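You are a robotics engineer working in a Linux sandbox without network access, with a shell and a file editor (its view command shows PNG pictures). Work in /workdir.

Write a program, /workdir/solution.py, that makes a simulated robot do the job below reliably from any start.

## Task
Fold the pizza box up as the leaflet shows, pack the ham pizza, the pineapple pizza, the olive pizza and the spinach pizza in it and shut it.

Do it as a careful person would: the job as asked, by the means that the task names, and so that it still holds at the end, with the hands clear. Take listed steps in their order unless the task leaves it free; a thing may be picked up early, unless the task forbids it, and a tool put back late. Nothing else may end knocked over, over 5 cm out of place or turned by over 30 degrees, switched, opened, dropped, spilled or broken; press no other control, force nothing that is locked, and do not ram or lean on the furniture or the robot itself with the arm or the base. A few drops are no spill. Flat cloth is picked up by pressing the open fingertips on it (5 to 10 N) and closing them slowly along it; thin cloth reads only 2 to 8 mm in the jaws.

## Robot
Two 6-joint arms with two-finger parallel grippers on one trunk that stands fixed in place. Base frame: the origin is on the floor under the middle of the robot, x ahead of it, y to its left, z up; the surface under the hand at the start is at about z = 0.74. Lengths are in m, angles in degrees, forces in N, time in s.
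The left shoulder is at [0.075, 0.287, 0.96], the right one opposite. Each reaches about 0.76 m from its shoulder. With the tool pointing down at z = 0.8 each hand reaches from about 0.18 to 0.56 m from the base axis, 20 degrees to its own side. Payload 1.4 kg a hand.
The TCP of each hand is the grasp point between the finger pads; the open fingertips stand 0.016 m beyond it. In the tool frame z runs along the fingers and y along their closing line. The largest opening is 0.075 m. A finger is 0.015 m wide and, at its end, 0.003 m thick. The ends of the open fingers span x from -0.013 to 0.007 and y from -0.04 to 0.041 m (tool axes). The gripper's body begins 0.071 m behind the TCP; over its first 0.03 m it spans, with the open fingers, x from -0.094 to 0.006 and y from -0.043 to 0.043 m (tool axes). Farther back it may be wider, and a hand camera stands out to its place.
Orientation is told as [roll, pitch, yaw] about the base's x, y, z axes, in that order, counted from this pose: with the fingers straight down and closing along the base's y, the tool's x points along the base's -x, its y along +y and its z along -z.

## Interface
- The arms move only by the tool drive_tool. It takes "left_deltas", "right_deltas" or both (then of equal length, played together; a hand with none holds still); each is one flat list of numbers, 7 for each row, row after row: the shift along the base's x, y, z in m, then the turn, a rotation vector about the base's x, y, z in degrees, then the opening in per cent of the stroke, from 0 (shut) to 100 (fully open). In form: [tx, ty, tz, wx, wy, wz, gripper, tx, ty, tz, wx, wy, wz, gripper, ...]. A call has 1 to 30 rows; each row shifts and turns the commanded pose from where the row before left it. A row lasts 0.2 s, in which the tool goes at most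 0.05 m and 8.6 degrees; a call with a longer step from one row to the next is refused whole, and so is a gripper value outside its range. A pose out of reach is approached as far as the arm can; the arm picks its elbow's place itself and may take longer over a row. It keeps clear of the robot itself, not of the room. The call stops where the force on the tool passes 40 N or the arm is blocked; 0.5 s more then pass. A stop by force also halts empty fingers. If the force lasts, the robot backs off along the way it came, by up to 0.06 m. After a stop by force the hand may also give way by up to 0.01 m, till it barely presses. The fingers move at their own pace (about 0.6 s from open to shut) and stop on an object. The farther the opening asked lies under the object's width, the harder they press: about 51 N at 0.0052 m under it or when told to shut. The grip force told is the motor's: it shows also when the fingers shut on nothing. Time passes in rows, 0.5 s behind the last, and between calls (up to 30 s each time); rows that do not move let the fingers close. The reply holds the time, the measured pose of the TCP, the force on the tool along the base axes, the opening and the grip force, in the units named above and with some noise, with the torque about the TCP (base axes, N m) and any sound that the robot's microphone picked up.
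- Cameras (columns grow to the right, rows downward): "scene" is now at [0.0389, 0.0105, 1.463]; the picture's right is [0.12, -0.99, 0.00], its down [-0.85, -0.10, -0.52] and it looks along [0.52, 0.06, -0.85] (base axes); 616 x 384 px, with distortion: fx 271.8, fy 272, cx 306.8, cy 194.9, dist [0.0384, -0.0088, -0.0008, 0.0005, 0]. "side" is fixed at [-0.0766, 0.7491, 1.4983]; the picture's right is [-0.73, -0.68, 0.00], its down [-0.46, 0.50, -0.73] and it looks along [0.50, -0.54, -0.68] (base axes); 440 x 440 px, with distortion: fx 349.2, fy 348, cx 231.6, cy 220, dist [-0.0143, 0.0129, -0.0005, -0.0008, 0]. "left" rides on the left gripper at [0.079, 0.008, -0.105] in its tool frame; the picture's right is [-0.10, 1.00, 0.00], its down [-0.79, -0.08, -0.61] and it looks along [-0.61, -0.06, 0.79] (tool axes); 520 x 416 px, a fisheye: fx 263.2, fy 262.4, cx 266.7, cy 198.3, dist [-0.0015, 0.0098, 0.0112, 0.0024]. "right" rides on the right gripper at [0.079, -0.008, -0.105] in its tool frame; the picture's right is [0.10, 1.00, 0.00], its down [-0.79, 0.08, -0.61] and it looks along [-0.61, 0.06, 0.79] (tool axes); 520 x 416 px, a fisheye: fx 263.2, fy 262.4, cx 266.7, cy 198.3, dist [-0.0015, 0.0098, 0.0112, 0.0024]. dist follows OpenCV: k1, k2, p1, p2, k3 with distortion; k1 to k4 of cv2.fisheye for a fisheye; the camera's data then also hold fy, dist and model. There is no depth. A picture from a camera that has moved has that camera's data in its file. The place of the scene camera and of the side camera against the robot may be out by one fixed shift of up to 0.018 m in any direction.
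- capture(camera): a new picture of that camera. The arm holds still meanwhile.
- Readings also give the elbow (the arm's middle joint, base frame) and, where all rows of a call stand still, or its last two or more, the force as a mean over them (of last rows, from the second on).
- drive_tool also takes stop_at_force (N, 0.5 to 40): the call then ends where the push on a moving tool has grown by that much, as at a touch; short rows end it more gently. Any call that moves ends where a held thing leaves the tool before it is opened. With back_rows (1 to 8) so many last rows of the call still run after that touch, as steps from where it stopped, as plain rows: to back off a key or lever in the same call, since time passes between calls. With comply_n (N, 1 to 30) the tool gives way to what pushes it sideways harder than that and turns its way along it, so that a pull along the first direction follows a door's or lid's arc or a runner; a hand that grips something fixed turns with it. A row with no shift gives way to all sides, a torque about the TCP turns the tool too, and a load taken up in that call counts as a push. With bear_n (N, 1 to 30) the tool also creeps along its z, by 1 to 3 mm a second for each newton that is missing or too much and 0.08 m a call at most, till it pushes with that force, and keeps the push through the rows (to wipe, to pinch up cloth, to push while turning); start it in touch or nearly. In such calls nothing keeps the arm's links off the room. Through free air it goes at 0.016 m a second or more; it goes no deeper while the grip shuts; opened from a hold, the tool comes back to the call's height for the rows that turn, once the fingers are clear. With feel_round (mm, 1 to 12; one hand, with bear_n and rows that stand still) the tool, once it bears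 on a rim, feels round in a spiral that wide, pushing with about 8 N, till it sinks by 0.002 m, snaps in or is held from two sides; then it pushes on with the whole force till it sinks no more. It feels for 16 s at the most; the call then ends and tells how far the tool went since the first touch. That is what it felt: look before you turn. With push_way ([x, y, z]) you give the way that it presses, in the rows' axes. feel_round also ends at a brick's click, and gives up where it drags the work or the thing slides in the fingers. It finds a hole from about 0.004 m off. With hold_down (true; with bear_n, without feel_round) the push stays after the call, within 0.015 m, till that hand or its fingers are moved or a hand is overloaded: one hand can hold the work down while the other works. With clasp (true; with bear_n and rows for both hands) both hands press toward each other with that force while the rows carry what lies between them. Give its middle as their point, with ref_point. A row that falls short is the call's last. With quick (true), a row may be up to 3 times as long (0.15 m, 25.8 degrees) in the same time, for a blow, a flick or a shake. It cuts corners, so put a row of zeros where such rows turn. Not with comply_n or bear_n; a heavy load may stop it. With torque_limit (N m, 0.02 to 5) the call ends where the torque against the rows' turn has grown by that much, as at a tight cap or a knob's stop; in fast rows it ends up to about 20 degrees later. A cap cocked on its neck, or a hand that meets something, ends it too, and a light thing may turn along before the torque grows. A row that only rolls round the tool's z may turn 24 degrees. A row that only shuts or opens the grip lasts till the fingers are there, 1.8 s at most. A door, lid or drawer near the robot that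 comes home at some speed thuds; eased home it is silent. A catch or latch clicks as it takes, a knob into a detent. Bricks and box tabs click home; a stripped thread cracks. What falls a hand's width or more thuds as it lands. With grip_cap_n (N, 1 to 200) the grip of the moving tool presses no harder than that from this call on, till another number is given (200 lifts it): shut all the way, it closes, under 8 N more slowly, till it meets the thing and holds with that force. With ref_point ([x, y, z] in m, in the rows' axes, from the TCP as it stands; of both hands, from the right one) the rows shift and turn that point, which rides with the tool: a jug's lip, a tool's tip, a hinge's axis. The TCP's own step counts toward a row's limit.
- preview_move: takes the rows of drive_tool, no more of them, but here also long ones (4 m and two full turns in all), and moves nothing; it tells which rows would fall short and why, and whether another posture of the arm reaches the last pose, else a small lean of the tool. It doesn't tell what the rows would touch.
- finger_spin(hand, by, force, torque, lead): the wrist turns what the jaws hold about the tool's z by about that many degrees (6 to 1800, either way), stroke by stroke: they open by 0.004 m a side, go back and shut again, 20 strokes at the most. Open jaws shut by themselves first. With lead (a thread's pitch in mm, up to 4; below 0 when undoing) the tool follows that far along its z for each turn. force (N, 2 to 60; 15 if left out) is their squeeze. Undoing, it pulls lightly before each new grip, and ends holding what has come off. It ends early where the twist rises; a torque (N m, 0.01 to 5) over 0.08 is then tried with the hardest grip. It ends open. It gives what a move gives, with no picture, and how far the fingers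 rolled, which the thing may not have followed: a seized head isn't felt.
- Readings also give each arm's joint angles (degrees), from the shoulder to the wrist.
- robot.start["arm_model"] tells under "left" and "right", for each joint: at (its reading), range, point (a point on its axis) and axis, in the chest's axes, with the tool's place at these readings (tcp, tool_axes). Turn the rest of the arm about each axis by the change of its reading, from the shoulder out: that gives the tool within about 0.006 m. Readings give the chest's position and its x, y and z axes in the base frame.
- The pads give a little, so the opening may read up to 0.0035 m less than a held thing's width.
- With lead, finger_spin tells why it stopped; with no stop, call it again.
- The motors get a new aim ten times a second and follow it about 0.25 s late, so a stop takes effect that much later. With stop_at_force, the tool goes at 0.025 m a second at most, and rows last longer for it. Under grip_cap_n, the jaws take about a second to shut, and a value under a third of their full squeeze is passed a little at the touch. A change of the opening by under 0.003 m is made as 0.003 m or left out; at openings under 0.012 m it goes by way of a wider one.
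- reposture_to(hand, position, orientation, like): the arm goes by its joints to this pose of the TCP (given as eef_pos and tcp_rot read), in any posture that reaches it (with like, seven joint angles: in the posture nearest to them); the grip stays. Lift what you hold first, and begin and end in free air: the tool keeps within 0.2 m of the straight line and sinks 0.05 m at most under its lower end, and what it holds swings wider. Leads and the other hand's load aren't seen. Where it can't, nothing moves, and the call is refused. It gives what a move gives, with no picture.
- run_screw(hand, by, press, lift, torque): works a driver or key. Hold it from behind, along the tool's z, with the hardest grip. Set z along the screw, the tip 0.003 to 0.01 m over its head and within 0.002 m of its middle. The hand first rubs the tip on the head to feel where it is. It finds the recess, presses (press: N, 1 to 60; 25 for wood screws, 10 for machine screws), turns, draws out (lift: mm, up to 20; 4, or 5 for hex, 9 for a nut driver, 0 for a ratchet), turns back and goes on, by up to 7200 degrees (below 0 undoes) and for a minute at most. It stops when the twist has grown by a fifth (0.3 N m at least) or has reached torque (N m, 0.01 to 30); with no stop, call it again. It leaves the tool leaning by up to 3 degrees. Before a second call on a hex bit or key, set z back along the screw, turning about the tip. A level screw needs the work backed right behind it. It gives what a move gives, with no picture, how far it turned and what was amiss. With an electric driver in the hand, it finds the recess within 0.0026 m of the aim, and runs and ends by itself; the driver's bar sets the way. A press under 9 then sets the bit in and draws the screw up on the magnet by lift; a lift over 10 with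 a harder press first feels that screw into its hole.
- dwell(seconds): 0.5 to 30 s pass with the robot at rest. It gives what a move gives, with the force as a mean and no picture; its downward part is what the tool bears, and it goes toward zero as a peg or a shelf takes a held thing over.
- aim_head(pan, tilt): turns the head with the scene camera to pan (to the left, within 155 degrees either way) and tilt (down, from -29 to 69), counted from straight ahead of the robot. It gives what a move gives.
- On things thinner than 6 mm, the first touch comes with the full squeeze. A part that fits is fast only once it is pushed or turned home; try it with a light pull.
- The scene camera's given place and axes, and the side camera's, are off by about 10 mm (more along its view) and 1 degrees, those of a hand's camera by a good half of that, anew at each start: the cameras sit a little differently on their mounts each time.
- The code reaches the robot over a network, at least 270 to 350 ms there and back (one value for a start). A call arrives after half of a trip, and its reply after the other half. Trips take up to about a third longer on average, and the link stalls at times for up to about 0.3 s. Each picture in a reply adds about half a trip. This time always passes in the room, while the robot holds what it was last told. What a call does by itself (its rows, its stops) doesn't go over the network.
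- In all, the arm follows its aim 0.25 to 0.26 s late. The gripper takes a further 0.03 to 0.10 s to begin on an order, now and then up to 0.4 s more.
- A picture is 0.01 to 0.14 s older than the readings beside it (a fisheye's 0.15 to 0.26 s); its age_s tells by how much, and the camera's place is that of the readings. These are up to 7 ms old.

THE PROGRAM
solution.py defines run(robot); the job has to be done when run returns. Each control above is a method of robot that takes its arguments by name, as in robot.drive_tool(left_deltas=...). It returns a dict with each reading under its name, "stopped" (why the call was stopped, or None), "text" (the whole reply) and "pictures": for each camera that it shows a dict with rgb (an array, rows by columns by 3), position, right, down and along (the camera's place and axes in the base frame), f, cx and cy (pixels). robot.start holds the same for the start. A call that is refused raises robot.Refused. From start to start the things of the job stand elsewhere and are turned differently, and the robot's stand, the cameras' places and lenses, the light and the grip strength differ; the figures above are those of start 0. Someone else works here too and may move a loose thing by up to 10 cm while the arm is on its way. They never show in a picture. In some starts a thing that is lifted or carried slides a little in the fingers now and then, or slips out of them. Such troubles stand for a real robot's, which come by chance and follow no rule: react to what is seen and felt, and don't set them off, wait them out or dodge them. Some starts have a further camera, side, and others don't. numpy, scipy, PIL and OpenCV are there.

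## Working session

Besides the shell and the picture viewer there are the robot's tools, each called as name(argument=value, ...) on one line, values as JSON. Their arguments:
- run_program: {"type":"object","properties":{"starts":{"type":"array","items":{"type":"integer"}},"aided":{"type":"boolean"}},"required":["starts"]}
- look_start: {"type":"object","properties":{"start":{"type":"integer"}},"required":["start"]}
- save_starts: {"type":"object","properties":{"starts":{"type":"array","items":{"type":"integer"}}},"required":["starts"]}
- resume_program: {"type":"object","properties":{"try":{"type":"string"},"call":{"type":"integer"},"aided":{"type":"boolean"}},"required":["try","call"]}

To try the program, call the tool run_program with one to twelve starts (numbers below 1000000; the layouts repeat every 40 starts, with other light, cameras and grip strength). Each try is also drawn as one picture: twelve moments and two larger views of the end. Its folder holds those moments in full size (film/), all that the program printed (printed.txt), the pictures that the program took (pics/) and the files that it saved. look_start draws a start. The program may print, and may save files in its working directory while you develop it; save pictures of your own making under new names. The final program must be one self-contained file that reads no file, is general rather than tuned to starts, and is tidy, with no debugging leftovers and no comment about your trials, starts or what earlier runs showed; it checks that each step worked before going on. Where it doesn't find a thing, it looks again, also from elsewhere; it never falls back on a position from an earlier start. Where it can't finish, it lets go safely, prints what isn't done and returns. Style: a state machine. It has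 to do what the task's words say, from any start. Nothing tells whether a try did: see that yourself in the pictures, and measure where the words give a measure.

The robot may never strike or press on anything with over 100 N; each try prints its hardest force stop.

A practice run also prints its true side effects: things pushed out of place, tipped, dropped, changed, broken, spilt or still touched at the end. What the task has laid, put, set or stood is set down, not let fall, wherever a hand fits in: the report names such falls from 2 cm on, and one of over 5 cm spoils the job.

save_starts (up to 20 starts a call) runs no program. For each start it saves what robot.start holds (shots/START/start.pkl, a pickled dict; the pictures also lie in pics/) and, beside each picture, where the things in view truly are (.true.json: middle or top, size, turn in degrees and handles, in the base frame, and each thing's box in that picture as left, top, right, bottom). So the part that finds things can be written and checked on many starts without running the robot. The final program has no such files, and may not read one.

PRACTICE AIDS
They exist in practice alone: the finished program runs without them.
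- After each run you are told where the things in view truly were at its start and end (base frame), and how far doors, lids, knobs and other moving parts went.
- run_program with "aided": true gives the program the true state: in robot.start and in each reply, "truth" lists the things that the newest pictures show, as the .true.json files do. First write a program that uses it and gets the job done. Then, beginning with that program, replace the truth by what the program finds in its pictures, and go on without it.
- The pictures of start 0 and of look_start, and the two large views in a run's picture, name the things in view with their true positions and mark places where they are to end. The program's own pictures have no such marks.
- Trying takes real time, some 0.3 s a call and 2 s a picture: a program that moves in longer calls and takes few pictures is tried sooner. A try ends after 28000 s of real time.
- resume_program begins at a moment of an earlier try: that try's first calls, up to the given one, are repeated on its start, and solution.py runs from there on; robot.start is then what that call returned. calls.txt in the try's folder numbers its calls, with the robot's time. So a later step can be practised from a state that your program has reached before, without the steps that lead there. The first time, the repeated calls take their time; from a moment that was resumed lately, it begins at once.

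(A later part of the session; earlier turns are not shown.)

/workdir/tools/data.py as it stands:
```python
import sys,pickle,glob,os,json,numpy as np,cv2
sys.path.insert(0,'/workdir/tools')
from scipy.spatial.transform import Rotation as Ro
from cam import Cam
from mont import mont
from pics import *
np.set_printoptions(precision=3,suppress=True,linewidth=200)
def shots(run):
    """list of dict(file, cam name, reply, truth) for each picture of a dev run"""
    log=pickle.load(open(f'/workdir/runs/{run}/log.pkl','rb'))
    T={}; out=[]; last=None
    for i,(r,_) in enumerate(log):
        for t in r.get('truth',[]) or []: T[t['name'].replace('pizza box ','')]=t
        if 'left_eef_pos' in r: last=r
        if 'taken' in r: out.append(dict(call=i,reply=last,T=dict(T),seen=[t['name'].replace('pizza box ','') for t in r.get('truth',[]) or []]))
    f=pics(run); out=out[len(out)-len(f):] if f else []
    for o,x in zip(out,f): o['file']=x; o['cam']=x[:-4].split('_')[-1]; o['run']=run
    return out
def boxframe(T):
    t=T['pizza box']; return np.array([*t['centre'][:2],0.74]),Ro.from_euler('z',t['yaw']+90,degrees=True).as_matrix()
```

```bash
cd /workdir && cat src/dev3.py | head -150; ls runs | grep ^080; grep -n "SHUT" runs/080_start72/dev.txt | head
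```

```text
# ================================================================ DEV ONLY
import pickle, glob, time, traceback
np.set_printoptions(precision=1, suppress=True, linewidth=200)
TN = {'left lid wing': 'left wing', 'right lid wing': 'right wing', 'lid flap': 'flap'}
AB = {n: {'lid': 'lid', 'flap': 'flap'}.get(n, ''.join(w[0] for w in n.split())) for n in NAMES}
fi = lambda v: ' '.join('%d' % round(x) for x in v)

class Tap:
    def __init__(s, robot, job): s.r, s.job, s.n, s.start, s.Refused = robot, job, 0, robot.start, robot.Refused
    def __getattr__(s, name):
        def call(**k):
            s.n += 1; r = getattr(s.r, name)(**k); s.job.see(r); return r
        return call

class Dev(Job):
    def __init__(s, robot):
        s.joints = []; s.T, s.shown, s.f, s.cks, s.looks, s.clock = {}, None, open('dev.txt', 'w'), [], [], 0
        tap = Tap(robot, s); ck = None
        if 'arm_model' not in robot.start or robot.start['clock'] > 0:
            st = robot.start; key = np.r_[st['clock'] * 20, st['left_joint angles'], st['right_joint angles']]
            all_ = [c for f in sorted(glob.glob('/workdir/runs/*/ck.pkl')) for c in pickle.load(open(f, 'rb'))]
            ck = min(all_, key=lambda c: np.abs(c['key'] - key).sum()); print('resume', ck['state'], ck['n'], np.abs(ck['key'] - key).sum().round(1))
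            tap.start = {**ck['start'], **{k: v for k, v in st.items() if k != 'arm_model'}}; tap.n = ck['n']
        super().__init__(tap)
        s.start = {k: v for k, v in tap.start.items() if k != 'pictures'}
        if ck:
            s.belief.state, s.belief.spread = ck['belief']; s.T = ck['T']; s.state = State[ck['state']]
            s.__dict__.update(ck['job'])
            for h, a in s.arms.items():
                a.__dict__.update(ck['arms'][h]); a.want = Pose(**a.want)
        s.see(robot.start)
    def see(s, r):
        for t in r.get('truth', []) or []:
            n = t['name'].replace('pizza box ', ''); s.T[TN.get(n, n)] = t
        if 'left_eef_pos' in r: s.last = r; s.clock = r['clock']
    def truth(s):
        t = s.T.get('pizza box')
        if not t: return s.belief.state[:17].copy()
        return np.r_[1000 * np.array(t['centre'][:2]), (t['yaw'] + 270) % 360 - 180, [s.T[n]['now'] if n in s.T else 0 for n in NAMES[1:]]]
    def log(s, *a): s.f.write(' '.join(map(str, (s.robot.n, *a))) + '\n'); s.f.flush()
    def angtxt(s, v, old=None): return ' '.join('%s=%d' % (AB[n], round(a)) for k, (n, a) in enumerate(zip(NAMES[1:], v[3:])) if abs(a - (0 if old is None else old[3 + k])) > 1.6)
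    def send(s, arm, rows, cap):
        n = s.clicks; stop, short = super().send(arm, rows, cap)
        s.extra = (stop[:90] if stop else '') + ' CLICK' * (s.clicks - n) + (' '.join(l[-110:] for l in s.last['text'].splitlines() if 'short by' in l))
        if s.extra: s.log('!!', s.extra)
        return stop, short
    def stroke(s, flap, angle, misses):
        s.log('STROKE', flap.panel, round(angle), '%ds' % s.clock); return super().stroke(flap, angle, misses)
    def show(s, tag, arm):
        tr = s.truth(); o, A = table_frame(*tr[:3]); r = s.last; h = arm.name
        if s.shown is None: s.shown = np.zeros(17)
        ch = s.angtxt(tr, s.shown); box = fi(tr[:3]) if np.abs(tr[:3] - s.shown[:3]).max() > 1.5 else ''
        m = np.abs(tr - s.shown) > 1.6; m[:3] = bool(box); s.shown[m] = tr[m]
        s.log(tag, '%s[%s] e[%s] F[%s] w%.0f/%.0f |' % (h[0].upper(), fi((arm.place() - o) @ A), fi((arm.place() - arm.want.place) @ A), fi(-np.array(r[h + '_wrist_force']) @ A), arm.width, r[h + '_grasp_force']), box, ch)
    def do(s, arm, poses, frame=None):
        frame = frame or s.belief.frame()
        for _, g in groupby(poses, lambda p: p.cap):
            g = list(g); cut = [k + 1 for k, p in enumerate(g[:-1]) if p.hold >= SPLIT]
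            for a, b in zip([0] + cut, cut + [len(g)]):
                super().do(arm, g[a:b], frame); s.show('do', arm)
    def travel(s, arm, pose, frame=None):
        super().travel(arm, pose, frame); s.show('go', arm)
    def picture(s, arm=None, view=None, frame=None):
        p = super().picture(arm, view, frame); p.n = s.robot.n; p.truth = s.truth(); return p
    def study(s, pictures, sought=None, moved=4, sure=0.7):
        picture = pictures[-1]; panel = next(iter(sought or [None])); angles = sought[panel] if panel else ()
        s.looks.append(dict(pics=[dict(n=p.n, cam=p.name, joints=p.joints) for p in pictures], n=picture.n, belief=(s.belief.state.copy(), s.belief.spread.copy()), panel=panel, angles=list(angles), sought={k: list(v) for k, v in (sought or {}).items()}, rigid=s.rigid, moved=moved, truth=picture.truth))
        t = time.process_time(); fit = super().study(pictures, sought, moved, sure); t = time.process_time() - t
        e = s.belief.state[:17] - picture.truth
        s.log('SEE', picture.n, picture.name, panel or '', 'FAIL' if not fit else 'sh %.2f' % fit.share() + (' %.2f a=%s' % (fit.share(panel), '/'.join('%d' % s.belief[p] for p in sought)) if panel else ''), 'err', e[:3], ' '.join('%s%+d' % (AB[n], round(x)) for n, x in zip(NAMES[1:], e[3:]) if abs(x) > 3), '%.1fs' % t)
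        return fit
    def level(s, flap, roll):
        r = super().level(flap, roll); s.log('LEVEL %.1f %.2f' % (r, 0.5 - s.left.moment @ s.belief.frame()[1] @ np.cross(UP, flap.out) / (flap.force * s.left.width))); return r
    def drive(s, arm, aims, cap):
        super().drive(arm, aims, cap)
        s.joints.append(dict(n=s.robot.n, h=arm.name, wanted=arm.wanted.copy(), trim=arm.trim.copy(), lead=arm.lead.copy(), read=arm.read_joints.copy(), sent=arm.chain.inverse(*arm.sent, arm.wanted)[0], push=arm.want.push.copy(), z=arm.want.place[2] - TABLE, rows=len(aims)))
    def calibrate(s, arm):
        super().calibrate(arm); s.log('offset', arm.name, arm.offset, s.belief.state[MOUNT[arm.name]])
    def checkpoint(s):
        s.robot.dwell(seconds=0.5); r = s.last
        s.cks.append(dict(key=np.r_[r['clock'] * 20, r['left_joint angles'], r['right_joint angles']], n=s.robot.n, state=s.state.name, start=s.start, T=dict(s.T),
            belief=(s.belief.state.copy(), s.belief.spread.copy()), job={k: pickle.loads(pickle.dumps(getattr(s, k))) for k in KEEP},
            arms={h: {**{k: np.copy(getattr(a, k)) for k in ('wanted', 'lead', 'trim', 'given')}, 'sent': a.sent, 'last_aim': getattr(a, 'last_aim', None), 'want': dict(a.want.__dict__)} for h, a in s.arms.items()}))
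        s.save(); s.log('CHECKPOINT', s.state.name)
    def save(s):
        pickle.dump(s.joints, open('joints.pkl', 'wb')); pickle.dump(s.cks, open('ck.pkl', 'wb')); pickle.dump((s.start, s.looks), open('looks.pkl', 'wb'))
    def arrange(s, ways, later=()):
        s.checkpoint(); w = super().arrange(ways, later)
        s.log('ARRANGE', type(w).__name__, getattr(w, 'panel', ''), [w is x for x in ways].index(True), 'room %d' % s.room(w.needs())[0]); return w
    def carry(s, placing, grip):
        s.log('CARRY', placing, grip.place); super().carry(placing, grip)
    def step(s):
        old = s.state
        try: super().step()
        except Exception:
            tb = traceback.format_exc(); print('CRASH'); s.log('CRASH', tb); s.setbacks[s.state] += 1; s.free_hands()
        tr = s.truth()
        if old is not s.state:
            line = '%s %ds [%s] %s' % (old.name, s.clock, fi(tr[:3]), s.angtxt(tr, getattr(s, 'told', None))); s.told = tr; s.log('==', line)
        if s.setbacks[s.state] >= MAX_SETBACKS and SKIP and s.state.name != STOP_AFTER:
            s.log('SKIP', s.state.name); s.belief.reset(np.arange(17), tr, [6, 6, 2] + [2] * 14); s.state = list(State)[list(State).index(s.state) + 1]
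        if old.name == STOP_AFTER and old is not s.state or s.setbacks[s.state] >= MAX_SETBACKS or s.clock > CLOCK_CAP:
            s.checkpoint(); raise SystemExit
    def free_hands(s):
        s.log('SETBACK', s.angtxt(s.truth())); super().free_hands()

def run(robot):
    job = Dev(robot); globals()['print'] = lambda *a, **k: job.log('PRINT', *a)
    try:
        job.run()
    except SystemExit:
        pass
    finally:
        job.save()
SKIP, CLOCK_CAP = False, 2450
KEEP = ('things', 'board', 'packed', 'folded', 'rigid', 'clicks')
080_start100
080_start102
080_start107
080_start108
080_start70
080_start71
080_start72
080_start75
080_start76
080_start78
080_start80
080_start84
672:811 CHECKPOINT SHUT
708:856 == SHUT 2087s [327 81 22] lbe=91 bw=87 lid=91 flap=88
```

```bash
cd /workdir && cat fin/c_vision.py | sed -n 120,294p
```

```text
BOX, FOLDS, SHAKE = np.arange(3), np.arange(3, 17), np.arange(17, 23)
MOUNT = {'scene': np.arange(23, 29), 'left': np.arange(29, 35), 'right': np.arange(35, 41)}
OFFSET = {'left': np.arange(41, 47), 'right': np.arange(47, 53)}
ANY_ANGLE = range(-18, 105, 8)
DOUBT = vec(30, 30, 5, *[1] * 14, 1.5, 1.5, 1.5, 0.4, 0.4, 0.4, 15, 15, 18, 1.2, 1.2, 1.2,
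            *[5, 5, 7, 0.7, 0.7, 0.7] * 2, *[1, 1.5, 2, 2.5, 2, 2] * 2)


def fold_of(panel):
    return FOLDS[NAMES.index(panel) - 1]


@dataclass
class Fit:
    """What follows from pictures under a guess, with the marks found and sought on each panel."""
    panel: str
    state: np.ndarray
    spread: np.ndarray
    score: float
    found: np.ndarray
    sought: np.ndarray

    def tally(self, panel):
        """The marks found and sought on a panel and on those that hang on it."""
        carried = BLANK.carries[:, NAMES.index(panel)]
        return self.found[carried].sum(), self.sought[carried].sum()

    def share(self, panel='floor'):
        found, sought = self.tally(panel)
        return found / max(sought, 2.0)

    def sureness(self):
        return min(self.share(), self.share(self.panel))

    def merit(self):
        found, sought = self.tally(self.panel)
        return self.score - 3 * (sought - found) + 30 * self.share(self.panel)


class Belief:
    """Kalman filter over the box's place and folds, the cameras' mounts and the offsets of the joints."""

    def __init__(self):
        self.state, self.spread = np.zeros(len(DOUBT)), np.diag(DOUBT ** 2)

    def __getitem__(self, panel):
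        return self.state[fold_of(panel)]

    def frame(self, state=None):
        return table_frame(*(self.state if state is None else state)[BOX])

    def reset(self, entries, values, doubt):
        self.state[entries] = values
        self.spread[entries], self.spread[:, entries] = 0, 0
        self.spread[entries, entries] = np.square(doubt)

    def expect(self, panel, angle, doubt):
        self.reset([fold_of(panel)], angle, doubt)

    def loosen(self, entries, doubt):
        self.spread[entries, entries] += np.square(doubt)

    def place(self, picture, state=None):
        """Put the camera where the state has it; gives, for each entry, the turn and shift of the view."""
        state = self.state if state is None else state
        turns, shifts = np.zeros((len(state), 3)), np.zeros((len(state), 3))
        mount, tcp, tool = MOUNT[picture.name], np.zeros(3), np.eye(3)
        if picture.arm:
            offset = OFFSET[picture.name]
            tcp, tool, rates = picture.arm.chain.forward(picture.joints + state[offset])
            tcp, tool = tcp + state[SHAKE[:3]], rotation(state[SHAKE[3:]]) @ tool
            turns[offset], turns[SHAKE[3:]] = rates[3:].T * DEGREE, np.eye(3) * DEGREE
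            shifts[offset], shifts[SHAKE[:3]] = rates[:3].T, np.eye(3)
            shifts -= np.cross(turns, tcp)
        picture.eye = tcp + tool @ (picture.mount[0] + state[mount[:3]])
        picture.axes = tool @ rotation(state[mount[3:]]) @ picture.mount[1]
        turns[mount[3:]] = tool.T * DEGREE
        shifts[mount] = np.r_[tool.T, -np.cross(turns[mount[3:]], picture.eye)]
        picture.tips = tcp + FINGERTIPS @ tool.T
        return -turns, -shifts

    def correct(self, rows, misses, noise):
        gain = np.linalg.solve(rows @ self.spread @ rows.T + noise ** 2 * np.eye(len(rows)), rows @ self.spread).T
        self.state = self.state + gain @ misses
        self.spread = self.spread - gain @ rows @ self.spread

    def sight_fingertips(self, pictures):
        """Learn how a hand's camera sits from where its pictures show the open fingertips."""
        picture, mount = pictures[0], MOUNT[pictures[0].name]
        self.place(picture)
        guesses = picture.project(picture.tips)
        seen = [fingertip(pictures, guess) for guess in guesses]
        if any(tip is None for tip in seen) or np.linalg.norm(np.diff(seen - guesses, axis=0)) > 30:
            return False
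        turns, shifts = self.place(picture)
        rows = np.zeros((2, 2, len(self.state)))
        for row, tip, rates in zip(rows, picture.tips, picture.rates(picture.tips)):
            row[:, mount] = rates @ (shifts[mount] + np.cross(turns[mount], tip)).T
        self.correct(rows.reshape(4, -1), np.ravel(seen - guesses), 0.7)
        return True

    def measure(self, picture, state, reach):
        """The marks that a state puts in view: how they move with the state, and the lines beside them."""
        turns, shifts = self.place(picture, state)
        origin, axes = self.frame(state)
        panel_turns, panel_shifts, pivots, hinges = BLANK.pose(origin, axes, state[FOLDS])
        turns[BOX[2]], turns[FOLDS] = UP * DEGREE, hinges * DEGREE
        shifts[BOX], shifts[FOLDS] = [(1, 0, 0), (0, 1, 0), np.cross(origin, UP) * DEGREE], np.cross(pivots, hinges) * DEGREE
        points, across, seen, on_wood, flatness = BLANK.marks(panel_turns, panel_shifts, picture.eye)
        if picture.arm:
            picture.shade_fingers(picture.project(picture.tips))
        pixels = picture.project(points)
        rise = (PLATFORM[1] - points[..., 2]) / (picture.eye[2] - points[..., 2])
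        seen &= (picture.sample(picture.clear, pixels) > 0.99) & (points[..., 0] + np.clip(rise, 0, 1) * (picture.eye[0] - points[..., 0]) > PLATFORM[0])
        along = pixels[:, -1] - pixels[:, 0]
        length = np.linalg.norm(along, axis=1) * seen.mean(1)
        use = (seen.sum(1) >= 4) & (length > 4)
        if use.sum() < 6:
            return None
        points, pixels, seen, length, along, panel = points[use], pixels[use], seen[use], length[use], unit(along[use]), BLANK.panel[use]
        middles = (points * seen[..., None]).sum(1) / seen.sum(1)[:, None]
        normals = along[:, ::-1] * (1, -1)
        pulls = np.einsum('mi,mij->mj', normals, picture.rates(middles))
        outward = np.where((pulls * across[use]).sum(1) < 0, -1, 1)[:, None]
        normals, pulls = normals * outward, pulls * outward
        rows = pulls @ shifts.T + np.cross(middles, pulls) @ turns.T
        rows[:, FOLDS] *= BLANK.carries[panel, 1:]
        scale = np.linalg.norm(pulls, axis=1)
        offsets, strengths, clutter = picture.lines(pixels, normals, seen, scale, on_wood[use], flatness[use], reach)
        apart = picture.project(middles) - picture.project(middles)[:, None]
        twins = (np.abs((apart * normals[:, None]).sum(2)) < 3) & (np.abs((apart * along[:, None]).sum(2)) < 0.6 * length[:, None]) & (np.abs(along @ along.T) > 0.9)
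        weights = np.minimum(length / 14, 1) / np.maximum(twins.sum(1), 1)
        return panel, rows, offsets, strengths, np.hypot(0.5, 0.8 * scale), weights, clutter

    def fit(self, picture):
        """Take up the state that explains a picture best; gives the score and the marks found and sought."""
        state, reach = self.state, 8
        marks = self.measure(picture, state, reach)
        if marks:
            reach = int(np.clip(2.2 * np.sqrt(np.percentile(((marks[1] @ self.spread) * marks[1]).sum(1), 90)), 8, 36))
        for reach in ([reach] if reach < 12 else [reach, 8]) + [8]:
            marks = self.measure(picture, state, reach)
            if not marks:
                return 0.0, np.zeros(len(NAMES)), np.zeros(len(NAMES))
            panel, rows, offsets, strengths, noise, weights, clutter = marks
            odds = strengths / (0.3 * clutter[:, None] + 0.04)
            score, change, spread = match(rows, offsets, odds, noise, weights, self.state - state, self.spread)
            state = state + change
        self.state, self.spread = state, (spread + spread.T) / 2
        self.reset(SHAKE, 0, DOUBT[SHAKE])
        hits = (strengths * (np.abs(offsets - (rows @ change)[:, None]) < 2 * noise[:, None])).max(1)
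        return score, *(np.bincount(panel, each, len(NAMES)) for each in (weights * np.minimum(hits / 0.3, 1), weights))

    def explain(self, pictures, guesses):
        """What would follow from pictures if some panels stood near certain angles."""
        trial = deepcopy(self)
        for panel, angle in guesses.items():
            trial.loosen(FOLDS[BLANK.carries[1:, NAMES.index(panel)]], 5)
            trial.expect(panel, angle, 5)
        score, found, sought = map(sum, zip(*map(trial.fit, pictures)))
        return Fit(next(iter(guesses), 'floor'), trial.state, trial.spread, score, found, sought)

    def interpret(self, pictures, sought, rigid):
        """The best fit among some angles for the sought panels; another panel that is not seen in its place is sought too."""
        def best(choices):
            return max((self.explain(pictures, dict(zip(choices, angles))) for angles in product(*choices.values())), key=Fit.merit)

        fit = best(sought)
        excess = {name: np.dot(fit.tally(name), (-2, 1)) for name in NAMES[1:] if name not in rigid}
        stray = max(excess, key=excess.get)
        if stray not in sought and excess[stray] > 2.5 and fit.share() > 0.5:
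            other = best({stray: [angle for angle in ANY_ANGLE if abs(angle - self[stray]) < 60], **{panel: [fit.state[fold_of(panel)]] for panel in sought}})
            if other.share(stray) > 0.8 and other.tally(stray)[0] > 3 and other.share() > fit.share():
                return replace(other, panel=fit.panel)
        return fit
```

```bash
cd /workdir && for s in 71 72 75 100; do echo "--- $s"; sed -n '/CHECKPOINT SHUT/,$p' runs/080_start$s/dev.txt | cut -c1-170 | head -34; done
```

```text
--- 71
828 CHECKPOINT SHUT
828 CARRY [340. 100.  20.] [35. 94. 28.]
829 go R[-242 -529 240] e[0 1 0] F[-6 3 -3] w75/0 |  
830 go L[32 59 107] e[-7 5 -6] F[0 0 -2] w75/0 |  
832 SEE 832 left  sh 0.93 err [ 9.1 -9.6 -1.7] wt+8 iw-6 0.2s
833 go L[37 85 76] e[-8 3 -7] F[0 1 -3] w40/0 |  
834 do L[36 85 21] e[-8 3 -7] F[0 2 -3] w40/0 |  
835 do L[38 84 29] e[3 -1 1] F[0 0 6] w2/24 | 376 108 12 
836 do L[35 83 28] e[1 5 0] F[-5 3 4] w2/24 | 337 115 21 
837 do L[43 74 101] e[10 -4 8] F[-1 -1 3] w26/0 |  
838 go L[29 55 108] e[-4 6 -5] F[3 -6 1] w75/0 |  
840 SEE 840 left  sh 0.92 err [  9.5 -10.3  -1.6] wt+9 iw-6 0.2s
840 ARRANGE Lid  0 room -7
841 go R[-43 -245 99] e[-2 0 -1] F[0 1 -4] w75/0 |  
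844 go L[-70 -6 202] e[-5 6 -3] F[0 -2 3] w75/0 |  
846 SEE 843 right back wall sh 0.90 0.86 a=38/-1 err [  5.1 -10.1  -1.6] wt+9 iw-6 rw+12 flap+9 23.3s
847 go R[-56 -116 112] e[1 -2 -2] F[6 2 0] w0/46 |  
848 do R[-57 -89 58] e[-1 0 -1] F[-1 1 -3] w0/45 |  
849 do R[-57 -90 45] e[-1 0 1] F[0 1 -3] w0/46 |  
850 do R[-56 -92 42] e[0 -2 -2] F[0 0 -10] w0/45 |  
851 go L[270 -8 151] e[-14 11 -6] F[8 -6 1] w75/0 |  flap=61
852 do L[281 -14 107] e[-3 4 -5] F[5 -1 0] w75/0 |  lid=-3 flap=59
853 do L[-12 0 119] e[-13 10 -10] F[-4 5 0] w75/0 |  bw=29
854 do R[-52 -154 108] e[6 1 -3] F[0 -1 3] w0/46 |  
855 go R[-47 -244 99] e[-2 -2 -1] F[-4 1 0] w75/0 |  
857 SEE 857 right lid FAIL err [ 5.1 -9.1 -1.6] wt+9 iw-6 bw+61 rw+12 flap+26 1.9s
858 do L[-22 -2 103] e[-11 7 -9] F[-3 5 0] w75/0 |  
860 SEE 860 right lid FAIL err [ 5.1 -9.1 -1.6] wt+9 iw-6 bw+61 rw+12 flap+26 2.1s
861 do L[-25 -10 69] e[3 0 -1] F[2 -6 -2] w54/0 |  
864 do L[-3 -9 45] e[3 -2 -7] F[1 -2 -3] w75/0 | 317 104 23 
865 do L[-41 -10 240] e[-1 -3 -5] F[3 -5 2] w75/0 |  
866 go R[-34 -239 100] e[-3 0 0] F[-3 1 1] w75/0 |  
869 go L[-49 1 201] e[-3 6 -4] F[-3 4 -2] w75/0 |  
871 SEE 868 right back wall sh 0.93 0.88 a=30/0 err [ 7.7 -9.  -1.8] rbe+3 wt+9 iw-6 lw+8 rw+17 flap+6 18.7s
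--- 72
811 CHECKPOINT SHUT
811 CARRY [340. 100.  20.] [35. 94. 28.]
812 go R[-263 -450 242] e[0 0 2] F[-1 0 3] w75/0 |  
813 go L[39 79 109] e[-1 1 -4] F[0 -2 -3] w75/0 |  
815 SEE 815 left  sh 0.93 err [ 3.1 13.2  1.7] wt+4 rw-3 0.2s
816 go L[38 106 81] e[-2 -1 -2] F[-3 6 1] w40/0 |  
817 do L[36 108 23] e[-4 1 -5] F[1 -1 -3] w40/0 |  
818 do L[36 106 28] e[-1 0 0] F[1 1 5] w2/28 | 342 52 18 
819 do L[36 107 29] e[0 0 1] F[-3 5 3] w2/27 | 341 88 19 
820 do L[44 100 98] e[10 -7 5] F[2 0 2] w26/0 |  
821 go L[36 76 109] e[1 0 -4] F[3 -6 0] w75/0 |  
823 SEE 823 left  sh 0.90 err [ 2.9 13.6  1.9] wt+4 rw-3 0.2s
823 ARRANGE Lid  2 room 1
824 go R[-25 -223 101] e[0 -1 1] F[0 0 -3] w75/0 |  
827 go L[-64 8 204] e[-1 -2 -1] F[-1 -1 4] w75/0 |  
829 SEE 826 right back wall sh 0.96 0.98 a=37/0 err [ 2.5 10.3  2.5] wt+4 12.8s
830 go R[-43 -101 114] e[2 -3 0] F[8 1 -1] w0/41 |  
831 do R[-45 -75 59] e[1 -2 0] F[0 2 -3] w0/40 |  
832 do R[-47 -73 45] e[-1 0 1] F[0 1 -4] w0/41 |  
833 do R[-46 -74 43] e[-1 -1 -1] F[1 1 -12] w0/41 |  
834 go L[284 22 155] e[-3 1 -3] F[-9 5 -1] w75/0 |  
835 do L[288 20 109] e[1 -1 -4] F[10 -5 3] w75/0 |  
836 do L[3 14 125] e[-2 5 -4] F[-5 5 0] w75/0 |  lid=52
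837 do R[-43 -137 110] e[2 3 -1] F[0 -1 3] w0/41 |  wt=85
838 go R[-23 -226 100] e[6 -2 0] F[-6 1 2] w75/0 |  
840 SEE 840 right lid sh 0.76 0.72 a=51 err [-0.9 15.7  1.3] wt+4 bw+52 lw+3 0.7s
841 do L[-10 15 108] e[-2 1 -4] F[-3 6 0] w75/0 | 339 89 19 lid=62
843 SEE 843 right lid sh 0.87 0.86 a=58 err [ 0.9 14.1  2. ] wt+4 bw+55 lid-3 0.6s
844 do L[-23 15 69] e[0 2 0] F[3 -5 -2] w52/0 |  lid=85 flap=94
847 do L[-6 13 50] e[5 -4 -3] F[1 -2 -4] w75/0 | 327 81 22 lid=92 flap=89
848 do L[-37 4 241] e[6 -9 -4] F[1 -1 2] w75/0 |  rs=90
849 go R[-21 -219 101] e[3 -2 1] F[0 2 1] w75/0 |  
852 go L[-49 17 201] e[1 0 -4] F[-1 -2 -1] w75/0 |  
854 SEE 851 right back wall sh 0.90 0.84 a=90/89 err [ 3.1 12.5  1.3] wt+4 bw+52 lw+4 rw+10 flap-15 19.0s
--- 75
822 CHECKPOINT SHUT
822 ARRANGE Lid  2 room 33
823 go R[-49 -220 101] e[-1 0 1] F[7 -2 0] w75/0 |  
826 go L[-82 13 198] e[0 0 -7] F[1 -6 2] w75/0 |  
828 SEE 825 right back wall sh 0.91 0.88 a=37/-1 err [-12.4   4.1   1.2] rbe+5 wt+3 lw+13 rw+6 23.9s
829 go R[-64 -99 115] e[-2 -2 1] F[8 0 -1] w0/46 |  
830 do R[-64 -72 59] e[-2 0 0] F[0 1 -2] w0/46 |  
831 do R[-62 -72 45] e[0 0 1] F[0 0 -4] w0/45 |  
832 do R[-62 -73 43] e[0 -1 -1] F[1 0 -12] w0/45 |  
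833 go L[270 16 144] e[-5 1 -11] F[-9 8 -1] w75/0 |  
834 do L[273 14 105] e[-1 -1 -5] F[11 -7 2] w75/0 |  
835 do L[-17 16 121] e[-7 7 -8] F[-4 6 0] w75/0 |  
836 do R[-57 -137 110] e[7 1 -1] F[-1 0 4] w0/46 |  
837 go R[-49 -224 99] e[-1 0 -1] F[-7 3 0] w75/0 |  
839 SEE 839 right lid FAIL err [-12.4   4.1   0.2] rbe+5 wt+4 bw+52 lw+13 rw+6 0.8s
840 do L[-27 18 102] e[-5 8 -10] F[-2 -1 -2] w75/0 |  
842 SEE 842 right lid FAIL err [-12.4   4.1   0.2] rbe+5 wt+4 bw+52 lw+13 rw+6 2.7s
843 do L[-39 5 70] e[-1 -4 1] F[2 -6 -1] w55/0 |  
846 do L[-30 14 45] e[-2 5 -7] F[1 -3 -2] w75/1 | 349 68 28 
847 do L[-63 6 241] e[4 -8 -4] F[1 -4 3] w75/0 |  
848 go R[-38 -224 100] e[-2 -1 0] F[-5 1 1] w75/0 |  
851 go L[-67 15 198] e[0 5 -7] F[-1 -1 -3] w75/0 |  
853 SEE 850 right back wall sh 0.93 0.91 a=33/-1 err [-11.4   5.6   0.2] rbe+6 wt+3 bw-4 lw+6 10.6s
853 PRINT Setback in shutting the lid: the lid does not stay shut
853 SETBACK ls=89 rs=89 lfe=90 rfe=90 lbe=92 rbe=90 fw=89 wt=86 iw=93 bw=38 lw=90 rw=97 flap=75
854 go L[86 396 237] e[-2 -1 -3] F[-6 0 -3] w75/0 |  bw=34
855 do R[-35 -244 199] e[6 -2 0] F[-1 0 3] w75/0 |  
856 go R[-345 -415 243] e[-1 0 3] F[-3 5 -3] w75/0 |  
859 SEE 859 scene back wall sh 0.83 0.83 a=35/3 err [-17.7   4.9   0.1] rbe+5 wt+3 lid+5 lw+6 rw+4 flap+4 2.7s
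860 CHECKPOINT SHUT
860 ARRANGE Lid  0 room 30
861 go R[-54 -220 101] e[-1 0 1] F[7 -1 0] w75/0 |  
864 go L[-85 12 198] e[-2 -1 -7] F[0 -7 3] w75/0 |  
866 SEE 863 right back wall sh 0.90 0.87 a=32/0 err [-11.8   7.2   0.3] rbe+5 lw+15 rw-4 22.4s
--- 100
961 CHECKPOINT SHUT
961 ARRANGE Lid  0 room 19
962 go R[-38 -234 96] e[-1 2 -4] F[-8 -1 1] w75/0 |  
965 go L[-69 -4 201] e[-1 0 -4] F[0 -1 -1] w75/0 |  
967 SEE 964 right back wall sh 0.91 0.85 a=51/6 err [ 4.7 -0.9  0.5] ls+4 rbe+6 bw+12 lid+7 lw+4 rw+4 flap+5 26.0s
968 go R[-48 -113 113] e[2 -4 -1] F[10 0 0] w0/40 |  
969 do R[-50 -88 57] e[0 -4 -2] F[0 2 -2] w0/40 |  
970 do R[-51 -82 46] e[0 1 2] F[-1 2 -2] w0/40 |  
971 do R[-50 -84 41] e[1 0 -3] F[0 0 -12] w0/39 |  
972 go L[230 1 203] e[-3 2 -4] F[-8 7 -3] w75/0 |  
973 do L[230 -1 158] e[-3 0 -5] F[9 -6 3] w75/0 |  
974 do L[-4 -2 129] e[-7 2 0] F[-3 5 0] w75/0 |  wt=86
975 do R[-47 -147 108] e[3 3 -3] F[0 -1 3] w0/39 |  
976 go R[-35 -236 97] e[-1 0 -3] F[-9 1 1] w75/0 |  
978 SEE 978 right lid sh 0.82 0.60 a=33 err [ 1.4 -0.4 -0.3] ls+4 rbe+6 bw+51 lid+34 lw+4 rw+7 flap+5 2.4s
979 do L[-17 -1 111] e[-5 0 -1] F[-3 6 0] w75/0 |  
981 SEE 981 right lid FAIL err [ 1.4 -0.4 -0.3] ls+4 rbe+6 bw+50 lid+34 lw+4 rw+7 flap+5 2.2s
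982 do L[-28 -2 68] e[1 -1 -1] F[1 -6 0] w52/0 |  
985 do L[-15 2 45] e[0 3 -7] F[2 -3 -2] w75/0 | 320 137 30 lbe=94
986 do L[-48 -4 241] e[4 -7 -4] F[0 -2 4] w75/0 |  
987 go R[-30 -236 97] e[-1 -2 -3] F[-9 2 1] w75/0 |  
990 go L[-53 0 204] e[0 0 -1] F[-3 5 -2] w75/0 |  
992 SEE 989 right back wall sh 0.86 0.85 a=37/-1 err [ 4.7 -0.8 -0.2] ls+5 rbe+8 lw+4 rw+11 flap+4 25.8s
992 PRINT Setback in shutting the lid: the lid does not stay shut
992 SETBACK ls=89 rs=89 lfe=90 rfe=90 lbe=94 rbe=90 fw=89 wt=86 iw=93 bw=40 lw=90 rw=97 flap=68
993 go L[89 318 239] e[-3 -2 -1] F[1 1 4] w75/0 |  
994 do R[-28 -253 194] e[7 0 -2] F[0 -2 3] w75/0 |  
995 go R[-367 -478 241] e[0 -1 1] F[-4 5 -2] w75/0 |  
998 SEE 998 scene back wall sh 0.96 0.96 a=33/2 err [ 1.7 -4.  -0.1] ls+5 lbe+4 rbe+7 bw-5 lid+4 lw+7 rw+10 flap+4 1.9s
999 CHECKPOINT SHUT
999 ARRANGE Lid  0 room 9
1000 go R[-42 -238 100] e[0 -1 0] F[8 -1 0] w75/0 |  
1003 go L[-73 -4 201] e[-2 1 -4] F[0 -1 -2] w75/0 |  
1005 SEE 1002 right back wall sh 0.87 0.77 a=35/1 err [ 3.5 -0.2 -0.8] ls+5 lbe+4 rbe+8 bw-3 lw+9 rw+10 flap+9 30.4s
```

```bash
cd /workdir && for s in 70 71 72 75 76 78 80 84 100 102 108; do echo "--- $s"; sed -n '/CHECKPOINT SHUT/,$p' runs/080_start$s/dev.txt | grep -B3 "right lid" | grep -E "right lid|do L" | cut -c1-110 ; done; cat tools/vis.py | head -20
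```

```text
--- 70
854 do L[-9 11 124] e[-4 8 -4] F[-3 5 -1] w75/0 |  lid=51
858 SEE 858 right lid sh 0.77 0.85 a=48 err [-9.1  6.1  1.4] rbe+4 bw+54 lid-3 lw+16 0.9s
859 do L[-17 12 113] e[1 2 1] F[-3 5 -2] w75/0 |  lid=58
861 SEE 861 right lid sh 0.88 0.87 a=54 err [-6.8  5.8 -0.9] rbe+4 bw+55 lid-4 lw+20 0.8s
--- 71
853 do L[-12 0 119] e[-13 10 -10] F[-4 5 0] w75/0 |  bw=29
857 SEE 857 right lid FAIL err [ 5.1 -9.1 -1.6] wt+9 iw-6 bw+61 rw+12 flap+26 1.9s
858 do L[-22 -2 103] e[-11 7 -9] F[-3 5 0] w75/0 |  
860 SEE 860 right lid FAIL err [ 5.1 -9.1 -1.6] wt+9 iw-6 bw+61 rw+12 flap+26 2.1s
891 do L[-1 -4 126] e[-5 7 -3] F[-3 4 -3] w75/2 |  lid=51
895 SEE 895 right lid sh 0.90 0.80 a=53 err [ 7.  -6.4 -2.1] rbe+3 wt+9 iw-6 bw+57 lw+9 rw+6 flap+13 0.8s
896 do L[-10 -4 114] e[0 4 2] F[-2 3 -5] w75/2 |  lid=58
898 SEE 898 right lid sh 0.93 0.82 a=56 err [ 4.8 -1.2 -1.7] rbe+3 wt+9 iw-6 bw+59 lw+11 flap+25 0.8s
900 do L[-10 -4 71] e[8 -3 2] F[3 -5 -6] w55/8 | 311 101 24 wt=81 lid=83 flap=123
901 do L[-8 -7 91] e[0 -5 -6] F[-1 -1 4] w75/0 | 309 100 24 lid=74 flap=87
902 do L[-4 -7 107] e[-3 -5 -5] F[1 0 4] w75/0 |  lid=67 flap=78
904 SEE 904 right lid sh 0.84 0.75 a=63 err [ 6.  -2.5 -1.5] rbe+3 wt+9 iw-6 bw+57 lid-4 lw+11 flap+4 0.8s
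--- 72
836 do L[3 14 125] e[-2 5 -4] F[-5 5 0] w75/0 |  lid=52
840 SEE 840 right lid sh 0.76 0.72 a=51 err [-0.9 15.7  1.3] wt+4 bw+52 lw+3 0.7s
841 do L[-10 15 108] e[-2 1 -4] F[-3 6 0] w75/0 | 339 89 19 lid=62
843 SEE 843 right lid sh 0.87 0.86 a=58 err [ 0.9 14.1  2. ] wt+4 bw+55 lid-3 0.6s
--- 75
835 do L[-17 16 121] e[-7 7 -8] F[-4 6 0] w75/0 |  
839 SEE 839 right lid FAIL err [-12.4   4.1   0.2] rbe+5 wt+4 bw+52 lw+13 rw+6 0.8s
840 do L[-27 18 102] e[-5 8 -10] F[-2 -1 -2] w75/0 |  
842 SEE 842 right lid FAIL err [-12.4   4.1   0.2] rbe+5 wt+4 bw+52 lw+13 rw+6 2.7s
873 do L[2 25 130] e[-2 17 1] F[-3 5 -4] w75/0 | 337 65 31 lid=43
877 SEE 877 right lid sh 0.91 0.87 a=37 err [-19.8   5.9  -0.7] rbe+5 wt+3 bw+57 lid-5 lw+15 rw-7 0.8s
878 do L[-11 26 117] e[11 10 5] F[-3 3 -7] w75/0 | 333 62 31 lid=52
880 SEE 880 right lid sh 0.90 0.80 a=52 err [-17.2   8.2   0.8] rbe+5 wt+3 bw+55 lw+15 rw-9 0.6s
883 do L[6 22 112] e[38 -3 43] F[0 -5 -18] w54/28 | 331 53 35 lid=60 flap=96
884 do L[-6 22 106] e[9 -4 9] F[-2 1 -2] w75/0 | 325 47 35 lid=55 flap=75
885 do L[5 21 119] e[8 -4 7] F[-2 -1 -3] w75/0 | 321 44 36 lid=46
887 SEE 887 right lid sh 0.93 0.85 a=48 err [-13.6  10.6  -1.8] rbe+5 wt+3 bw+54 lw+10 rw-7 0.5s
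888 do L[-10 22 86] e[9 -3 16] F[0 1 -9] w55/17 | 316 32 39 lid=67 flap=138
889 do L[-14 23 81] e[-17 3 -17] F[-2 0 2] w75/0 | 304 27 39 lid=74 flap=108
890 do L[-14 24 94] e[-26 8 -19] F[1 0 3] w75/0 | 297 26 38 lid=67 flap=94
892 SEE 892 right lid sh 0.90 0.85 a=64 err [-11.9   4.8  -0.1] rbe+5 wt+3 bw+58 lw+9 rw-3 flap-16 0.4s
--- 76
987 do L[1 4 130] e[-3 3 1] F[-6 5 -1] w75/0 |  lid=49
991 SEE 991 right lid sh 0.89 0.89 a=49 err [ 2.6  4.9 -0.7] bw+51 lw+6 rw-5 0.9s
992 do L[-11 5 112] e[-3 1 0] F[-3 5 0] w74/0 | 333 142 21 iw=92 lid=59
994 SEE 994 right lid sh 0.85 0.78 a=57 err [ 2.8  4.5 -1.6] bw+52 lw+8 rw-6 1.0s
--- 78
923 do L[3 0 116] e[-4 12 -13] F[-4 5 1] w75/0 | 345 121 32 lid=56
927 SEE 927 right lid sh 0.94 0.93 a=52 err [13.2 -3.3 -0.7] rbe+4 wt+4 bw+55 lid-3 lw+4 0.4s
928 do L[-8 3 101] e[-5 13 -11] F[-2 3 -2] w75/0 | 343 121 32 lid=65
930 SEE 930 right lid sh 0.91 0.82 a=62 err [11.8 -2.2 -0.6] rbe+4 wt+4 bw+54 lw+3 rw-5 1.2s
--- 80
835 do L[1 0 134] e[-1 0 5] F[-4 5 -1] w75/0 |  lid=48
839 SEE 839 right lid sh 0.82 0.83 a=45 err [-1.6  9.8  0.4] bw+52 lw+8 rw-6 0.7s
840 do L[-10 4 117] e[-1 -3 5] F[-3 5 -1] w75/0 | 342 105 19 lid=58
842 SEE 842 right lid sh 0.91 0.87 a=56 err [-1.3 10.4  0.4] bw+52 lw+8 rw-5 0.8s
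--- 84
876 do L[-9 9 132] e[-1 5 3] F[-2 5 -1] w75/0 |  lid=50
880 SEE 880 right lid sh 0.83 0.95 a=47 err [-12.6   5.3   1.4] wt+8 iw-5 bw+57 lw+7 0.7s
881 do L[-22 13 114] e[-1 3 2] F[0 1 -4] w75/0 |  lid=60
883 SEE 883 right lid sh 0.85 0.66 a=59 err [-7.7 -0.1 -0.7] wt+8 iw-5 bw+55 lw+7 3.7s
--- 100
974 do L[-4 -2 129] e[-7 2 0] F[-3 5 0] w75/0 |  wt=86
978 SEE 978 right lid sh 0.82 0.60 a=33 err [ 1.4 -0.4 -0.3] ls+4 rbe+6 bw+51 lid+34 lw+4 rw+7 flap+5 2.4s
979 do L[-17 -1 111] e[-5 0 -1] F[-3 6 0] w75/0 |  
981 SEE 981 right lid FAIL err [ 1.4 -0.4 -0.3] ls+4 rbe+6 bw+50 lid+34 lw+4 rw+7 flap+5 2.2s
1012 do L[1 0 130] e[-1 2 1] F[-3 6 -1] w75/0 |  lid=48
1016 SEE 1016 right lid sh 0.90 0.89 a=45 err [ 1.1  4.  -1. ] ls+5 lbe+4 rbe+8 bw+53 lw+10 flap+9 0.9s
1017 do L[-11 1 113] e[-3 -1 1] F[-3 6 -1] w75/0 | 318 137 30 lid=58
1019 SEE 1019 right lid sh 0.89 0.78 a=57 err [ 4.9  2.7 -1.3] ls+5 rfe+3 lbe+4 rbe+8 bw+53 lw+12 flap+9 1.0s
--- 102
1031 do L[60 -20 185] e[47 -2 56] F[-3 -5 -16] w75/0 |  lid=72
1035 SEE 1035 right lid sh 0.72 0.59 a=36 err [ 16.9 -10.2  -2.9] bw+75 lid-37 rw+5 0.9s
1036 do L[61 -19 181] e[62 -5 69] F[-5 -5 -18] w75/0 | 323 189 20 
1038 SEE 1038 right lid sh 0.90 0.93 a=54 err [15.9 -5.3 -2.6] iw+3 bw+41 lid-19 rw+6 1.9s
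--- 108
862 do L[6 -3 124] e[-2 9 -5] F[-3 5 -1] w74/0 | 330 147 34 lid=50
866 SEE 866 right lid sh 0.84 0.82 a=51 err [ 9.8 -3.  -1.3] wt+7 iw-4 bw+51 flap+6 0.9s
867 do L[-7 -2 107] e[-3 9 -5] F[-2 5 0] w74/0 | 325 148 34 lid=61
869 SEE 869 right lid sh 0.85 0.83 a=59 err [ 9.8 -2.4 -1. ] wt+7 iw-4 bw+53 lw+5 rw-4 flap+5 0.8s
import sys; sys.path.insert(0,'/workdir/tools')
from data import *
import types
for f in sorted(glob.glob('/workdir/fin/[a-h]_*.py')): exec(compile(open(f).read(),f,'exec'))
TN={'left lid wing':'left wing','right lid wing':'right wing','lid flap':'flap'}
def truth_state(T):
    t=T['pizza box']; T={TN.get(k,k):v for k,v in T.items()}
    return np.r_[1000*np.array(t['centre'][:2]),(t['yaw']+90+180)%360-180,[T[n]['now'] if n in T else 0 for n in NAMES[1:]]]
def chains(run):
    st=pickle.load(open(f'/workdir/runs/{run}/log.pkl','rb'))[0][0]
    return {h:Chain(st['arm_model'][h],np.array(st['chest position'])) for h in HANDS}
def picture(s,ch):
    d=json.load(open(s['file'][:-4]+'.json')); d['rgb']=cv2.imread(s['file'])[:,:,::-1].copy(); h=s['cam']; arm=None
    if h in HANDS:
        r=s['reply']; tool=Rotation.from_euler('xyz',r[h+'_tcp_rot'],degrees=True).as_matrix()@DOWN
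        arm=types.SimpleNamespace(chain=ch[h],read_joints=ch[h].inverse(1000*np.array(r[h+'_eef_pos']),tool,np.array(r[h+'_joint angles'])[JOINTS])[0])
    return Picture(h,d,arm)
def draw(b,pic,state,scale=1.5,gamma=1):
    m=b.measure(pic,state,8); o,A=b.frame(state); t,s,_,_=BLANK.pose(o,A,state[FOLDS]); P,ac,seen,wood,faint=BLANK.marks(t,s,pic.eye); faint=faint>0.9
    im=(pic.rgb[:,:,::-1]*(0.7+0.3*pic.clear[...,None])).astype(np.uint8); im=cv2.resize(im,None,fx=scale,fy=scale,interpolation=cv2.INTER_CUBIC)
```

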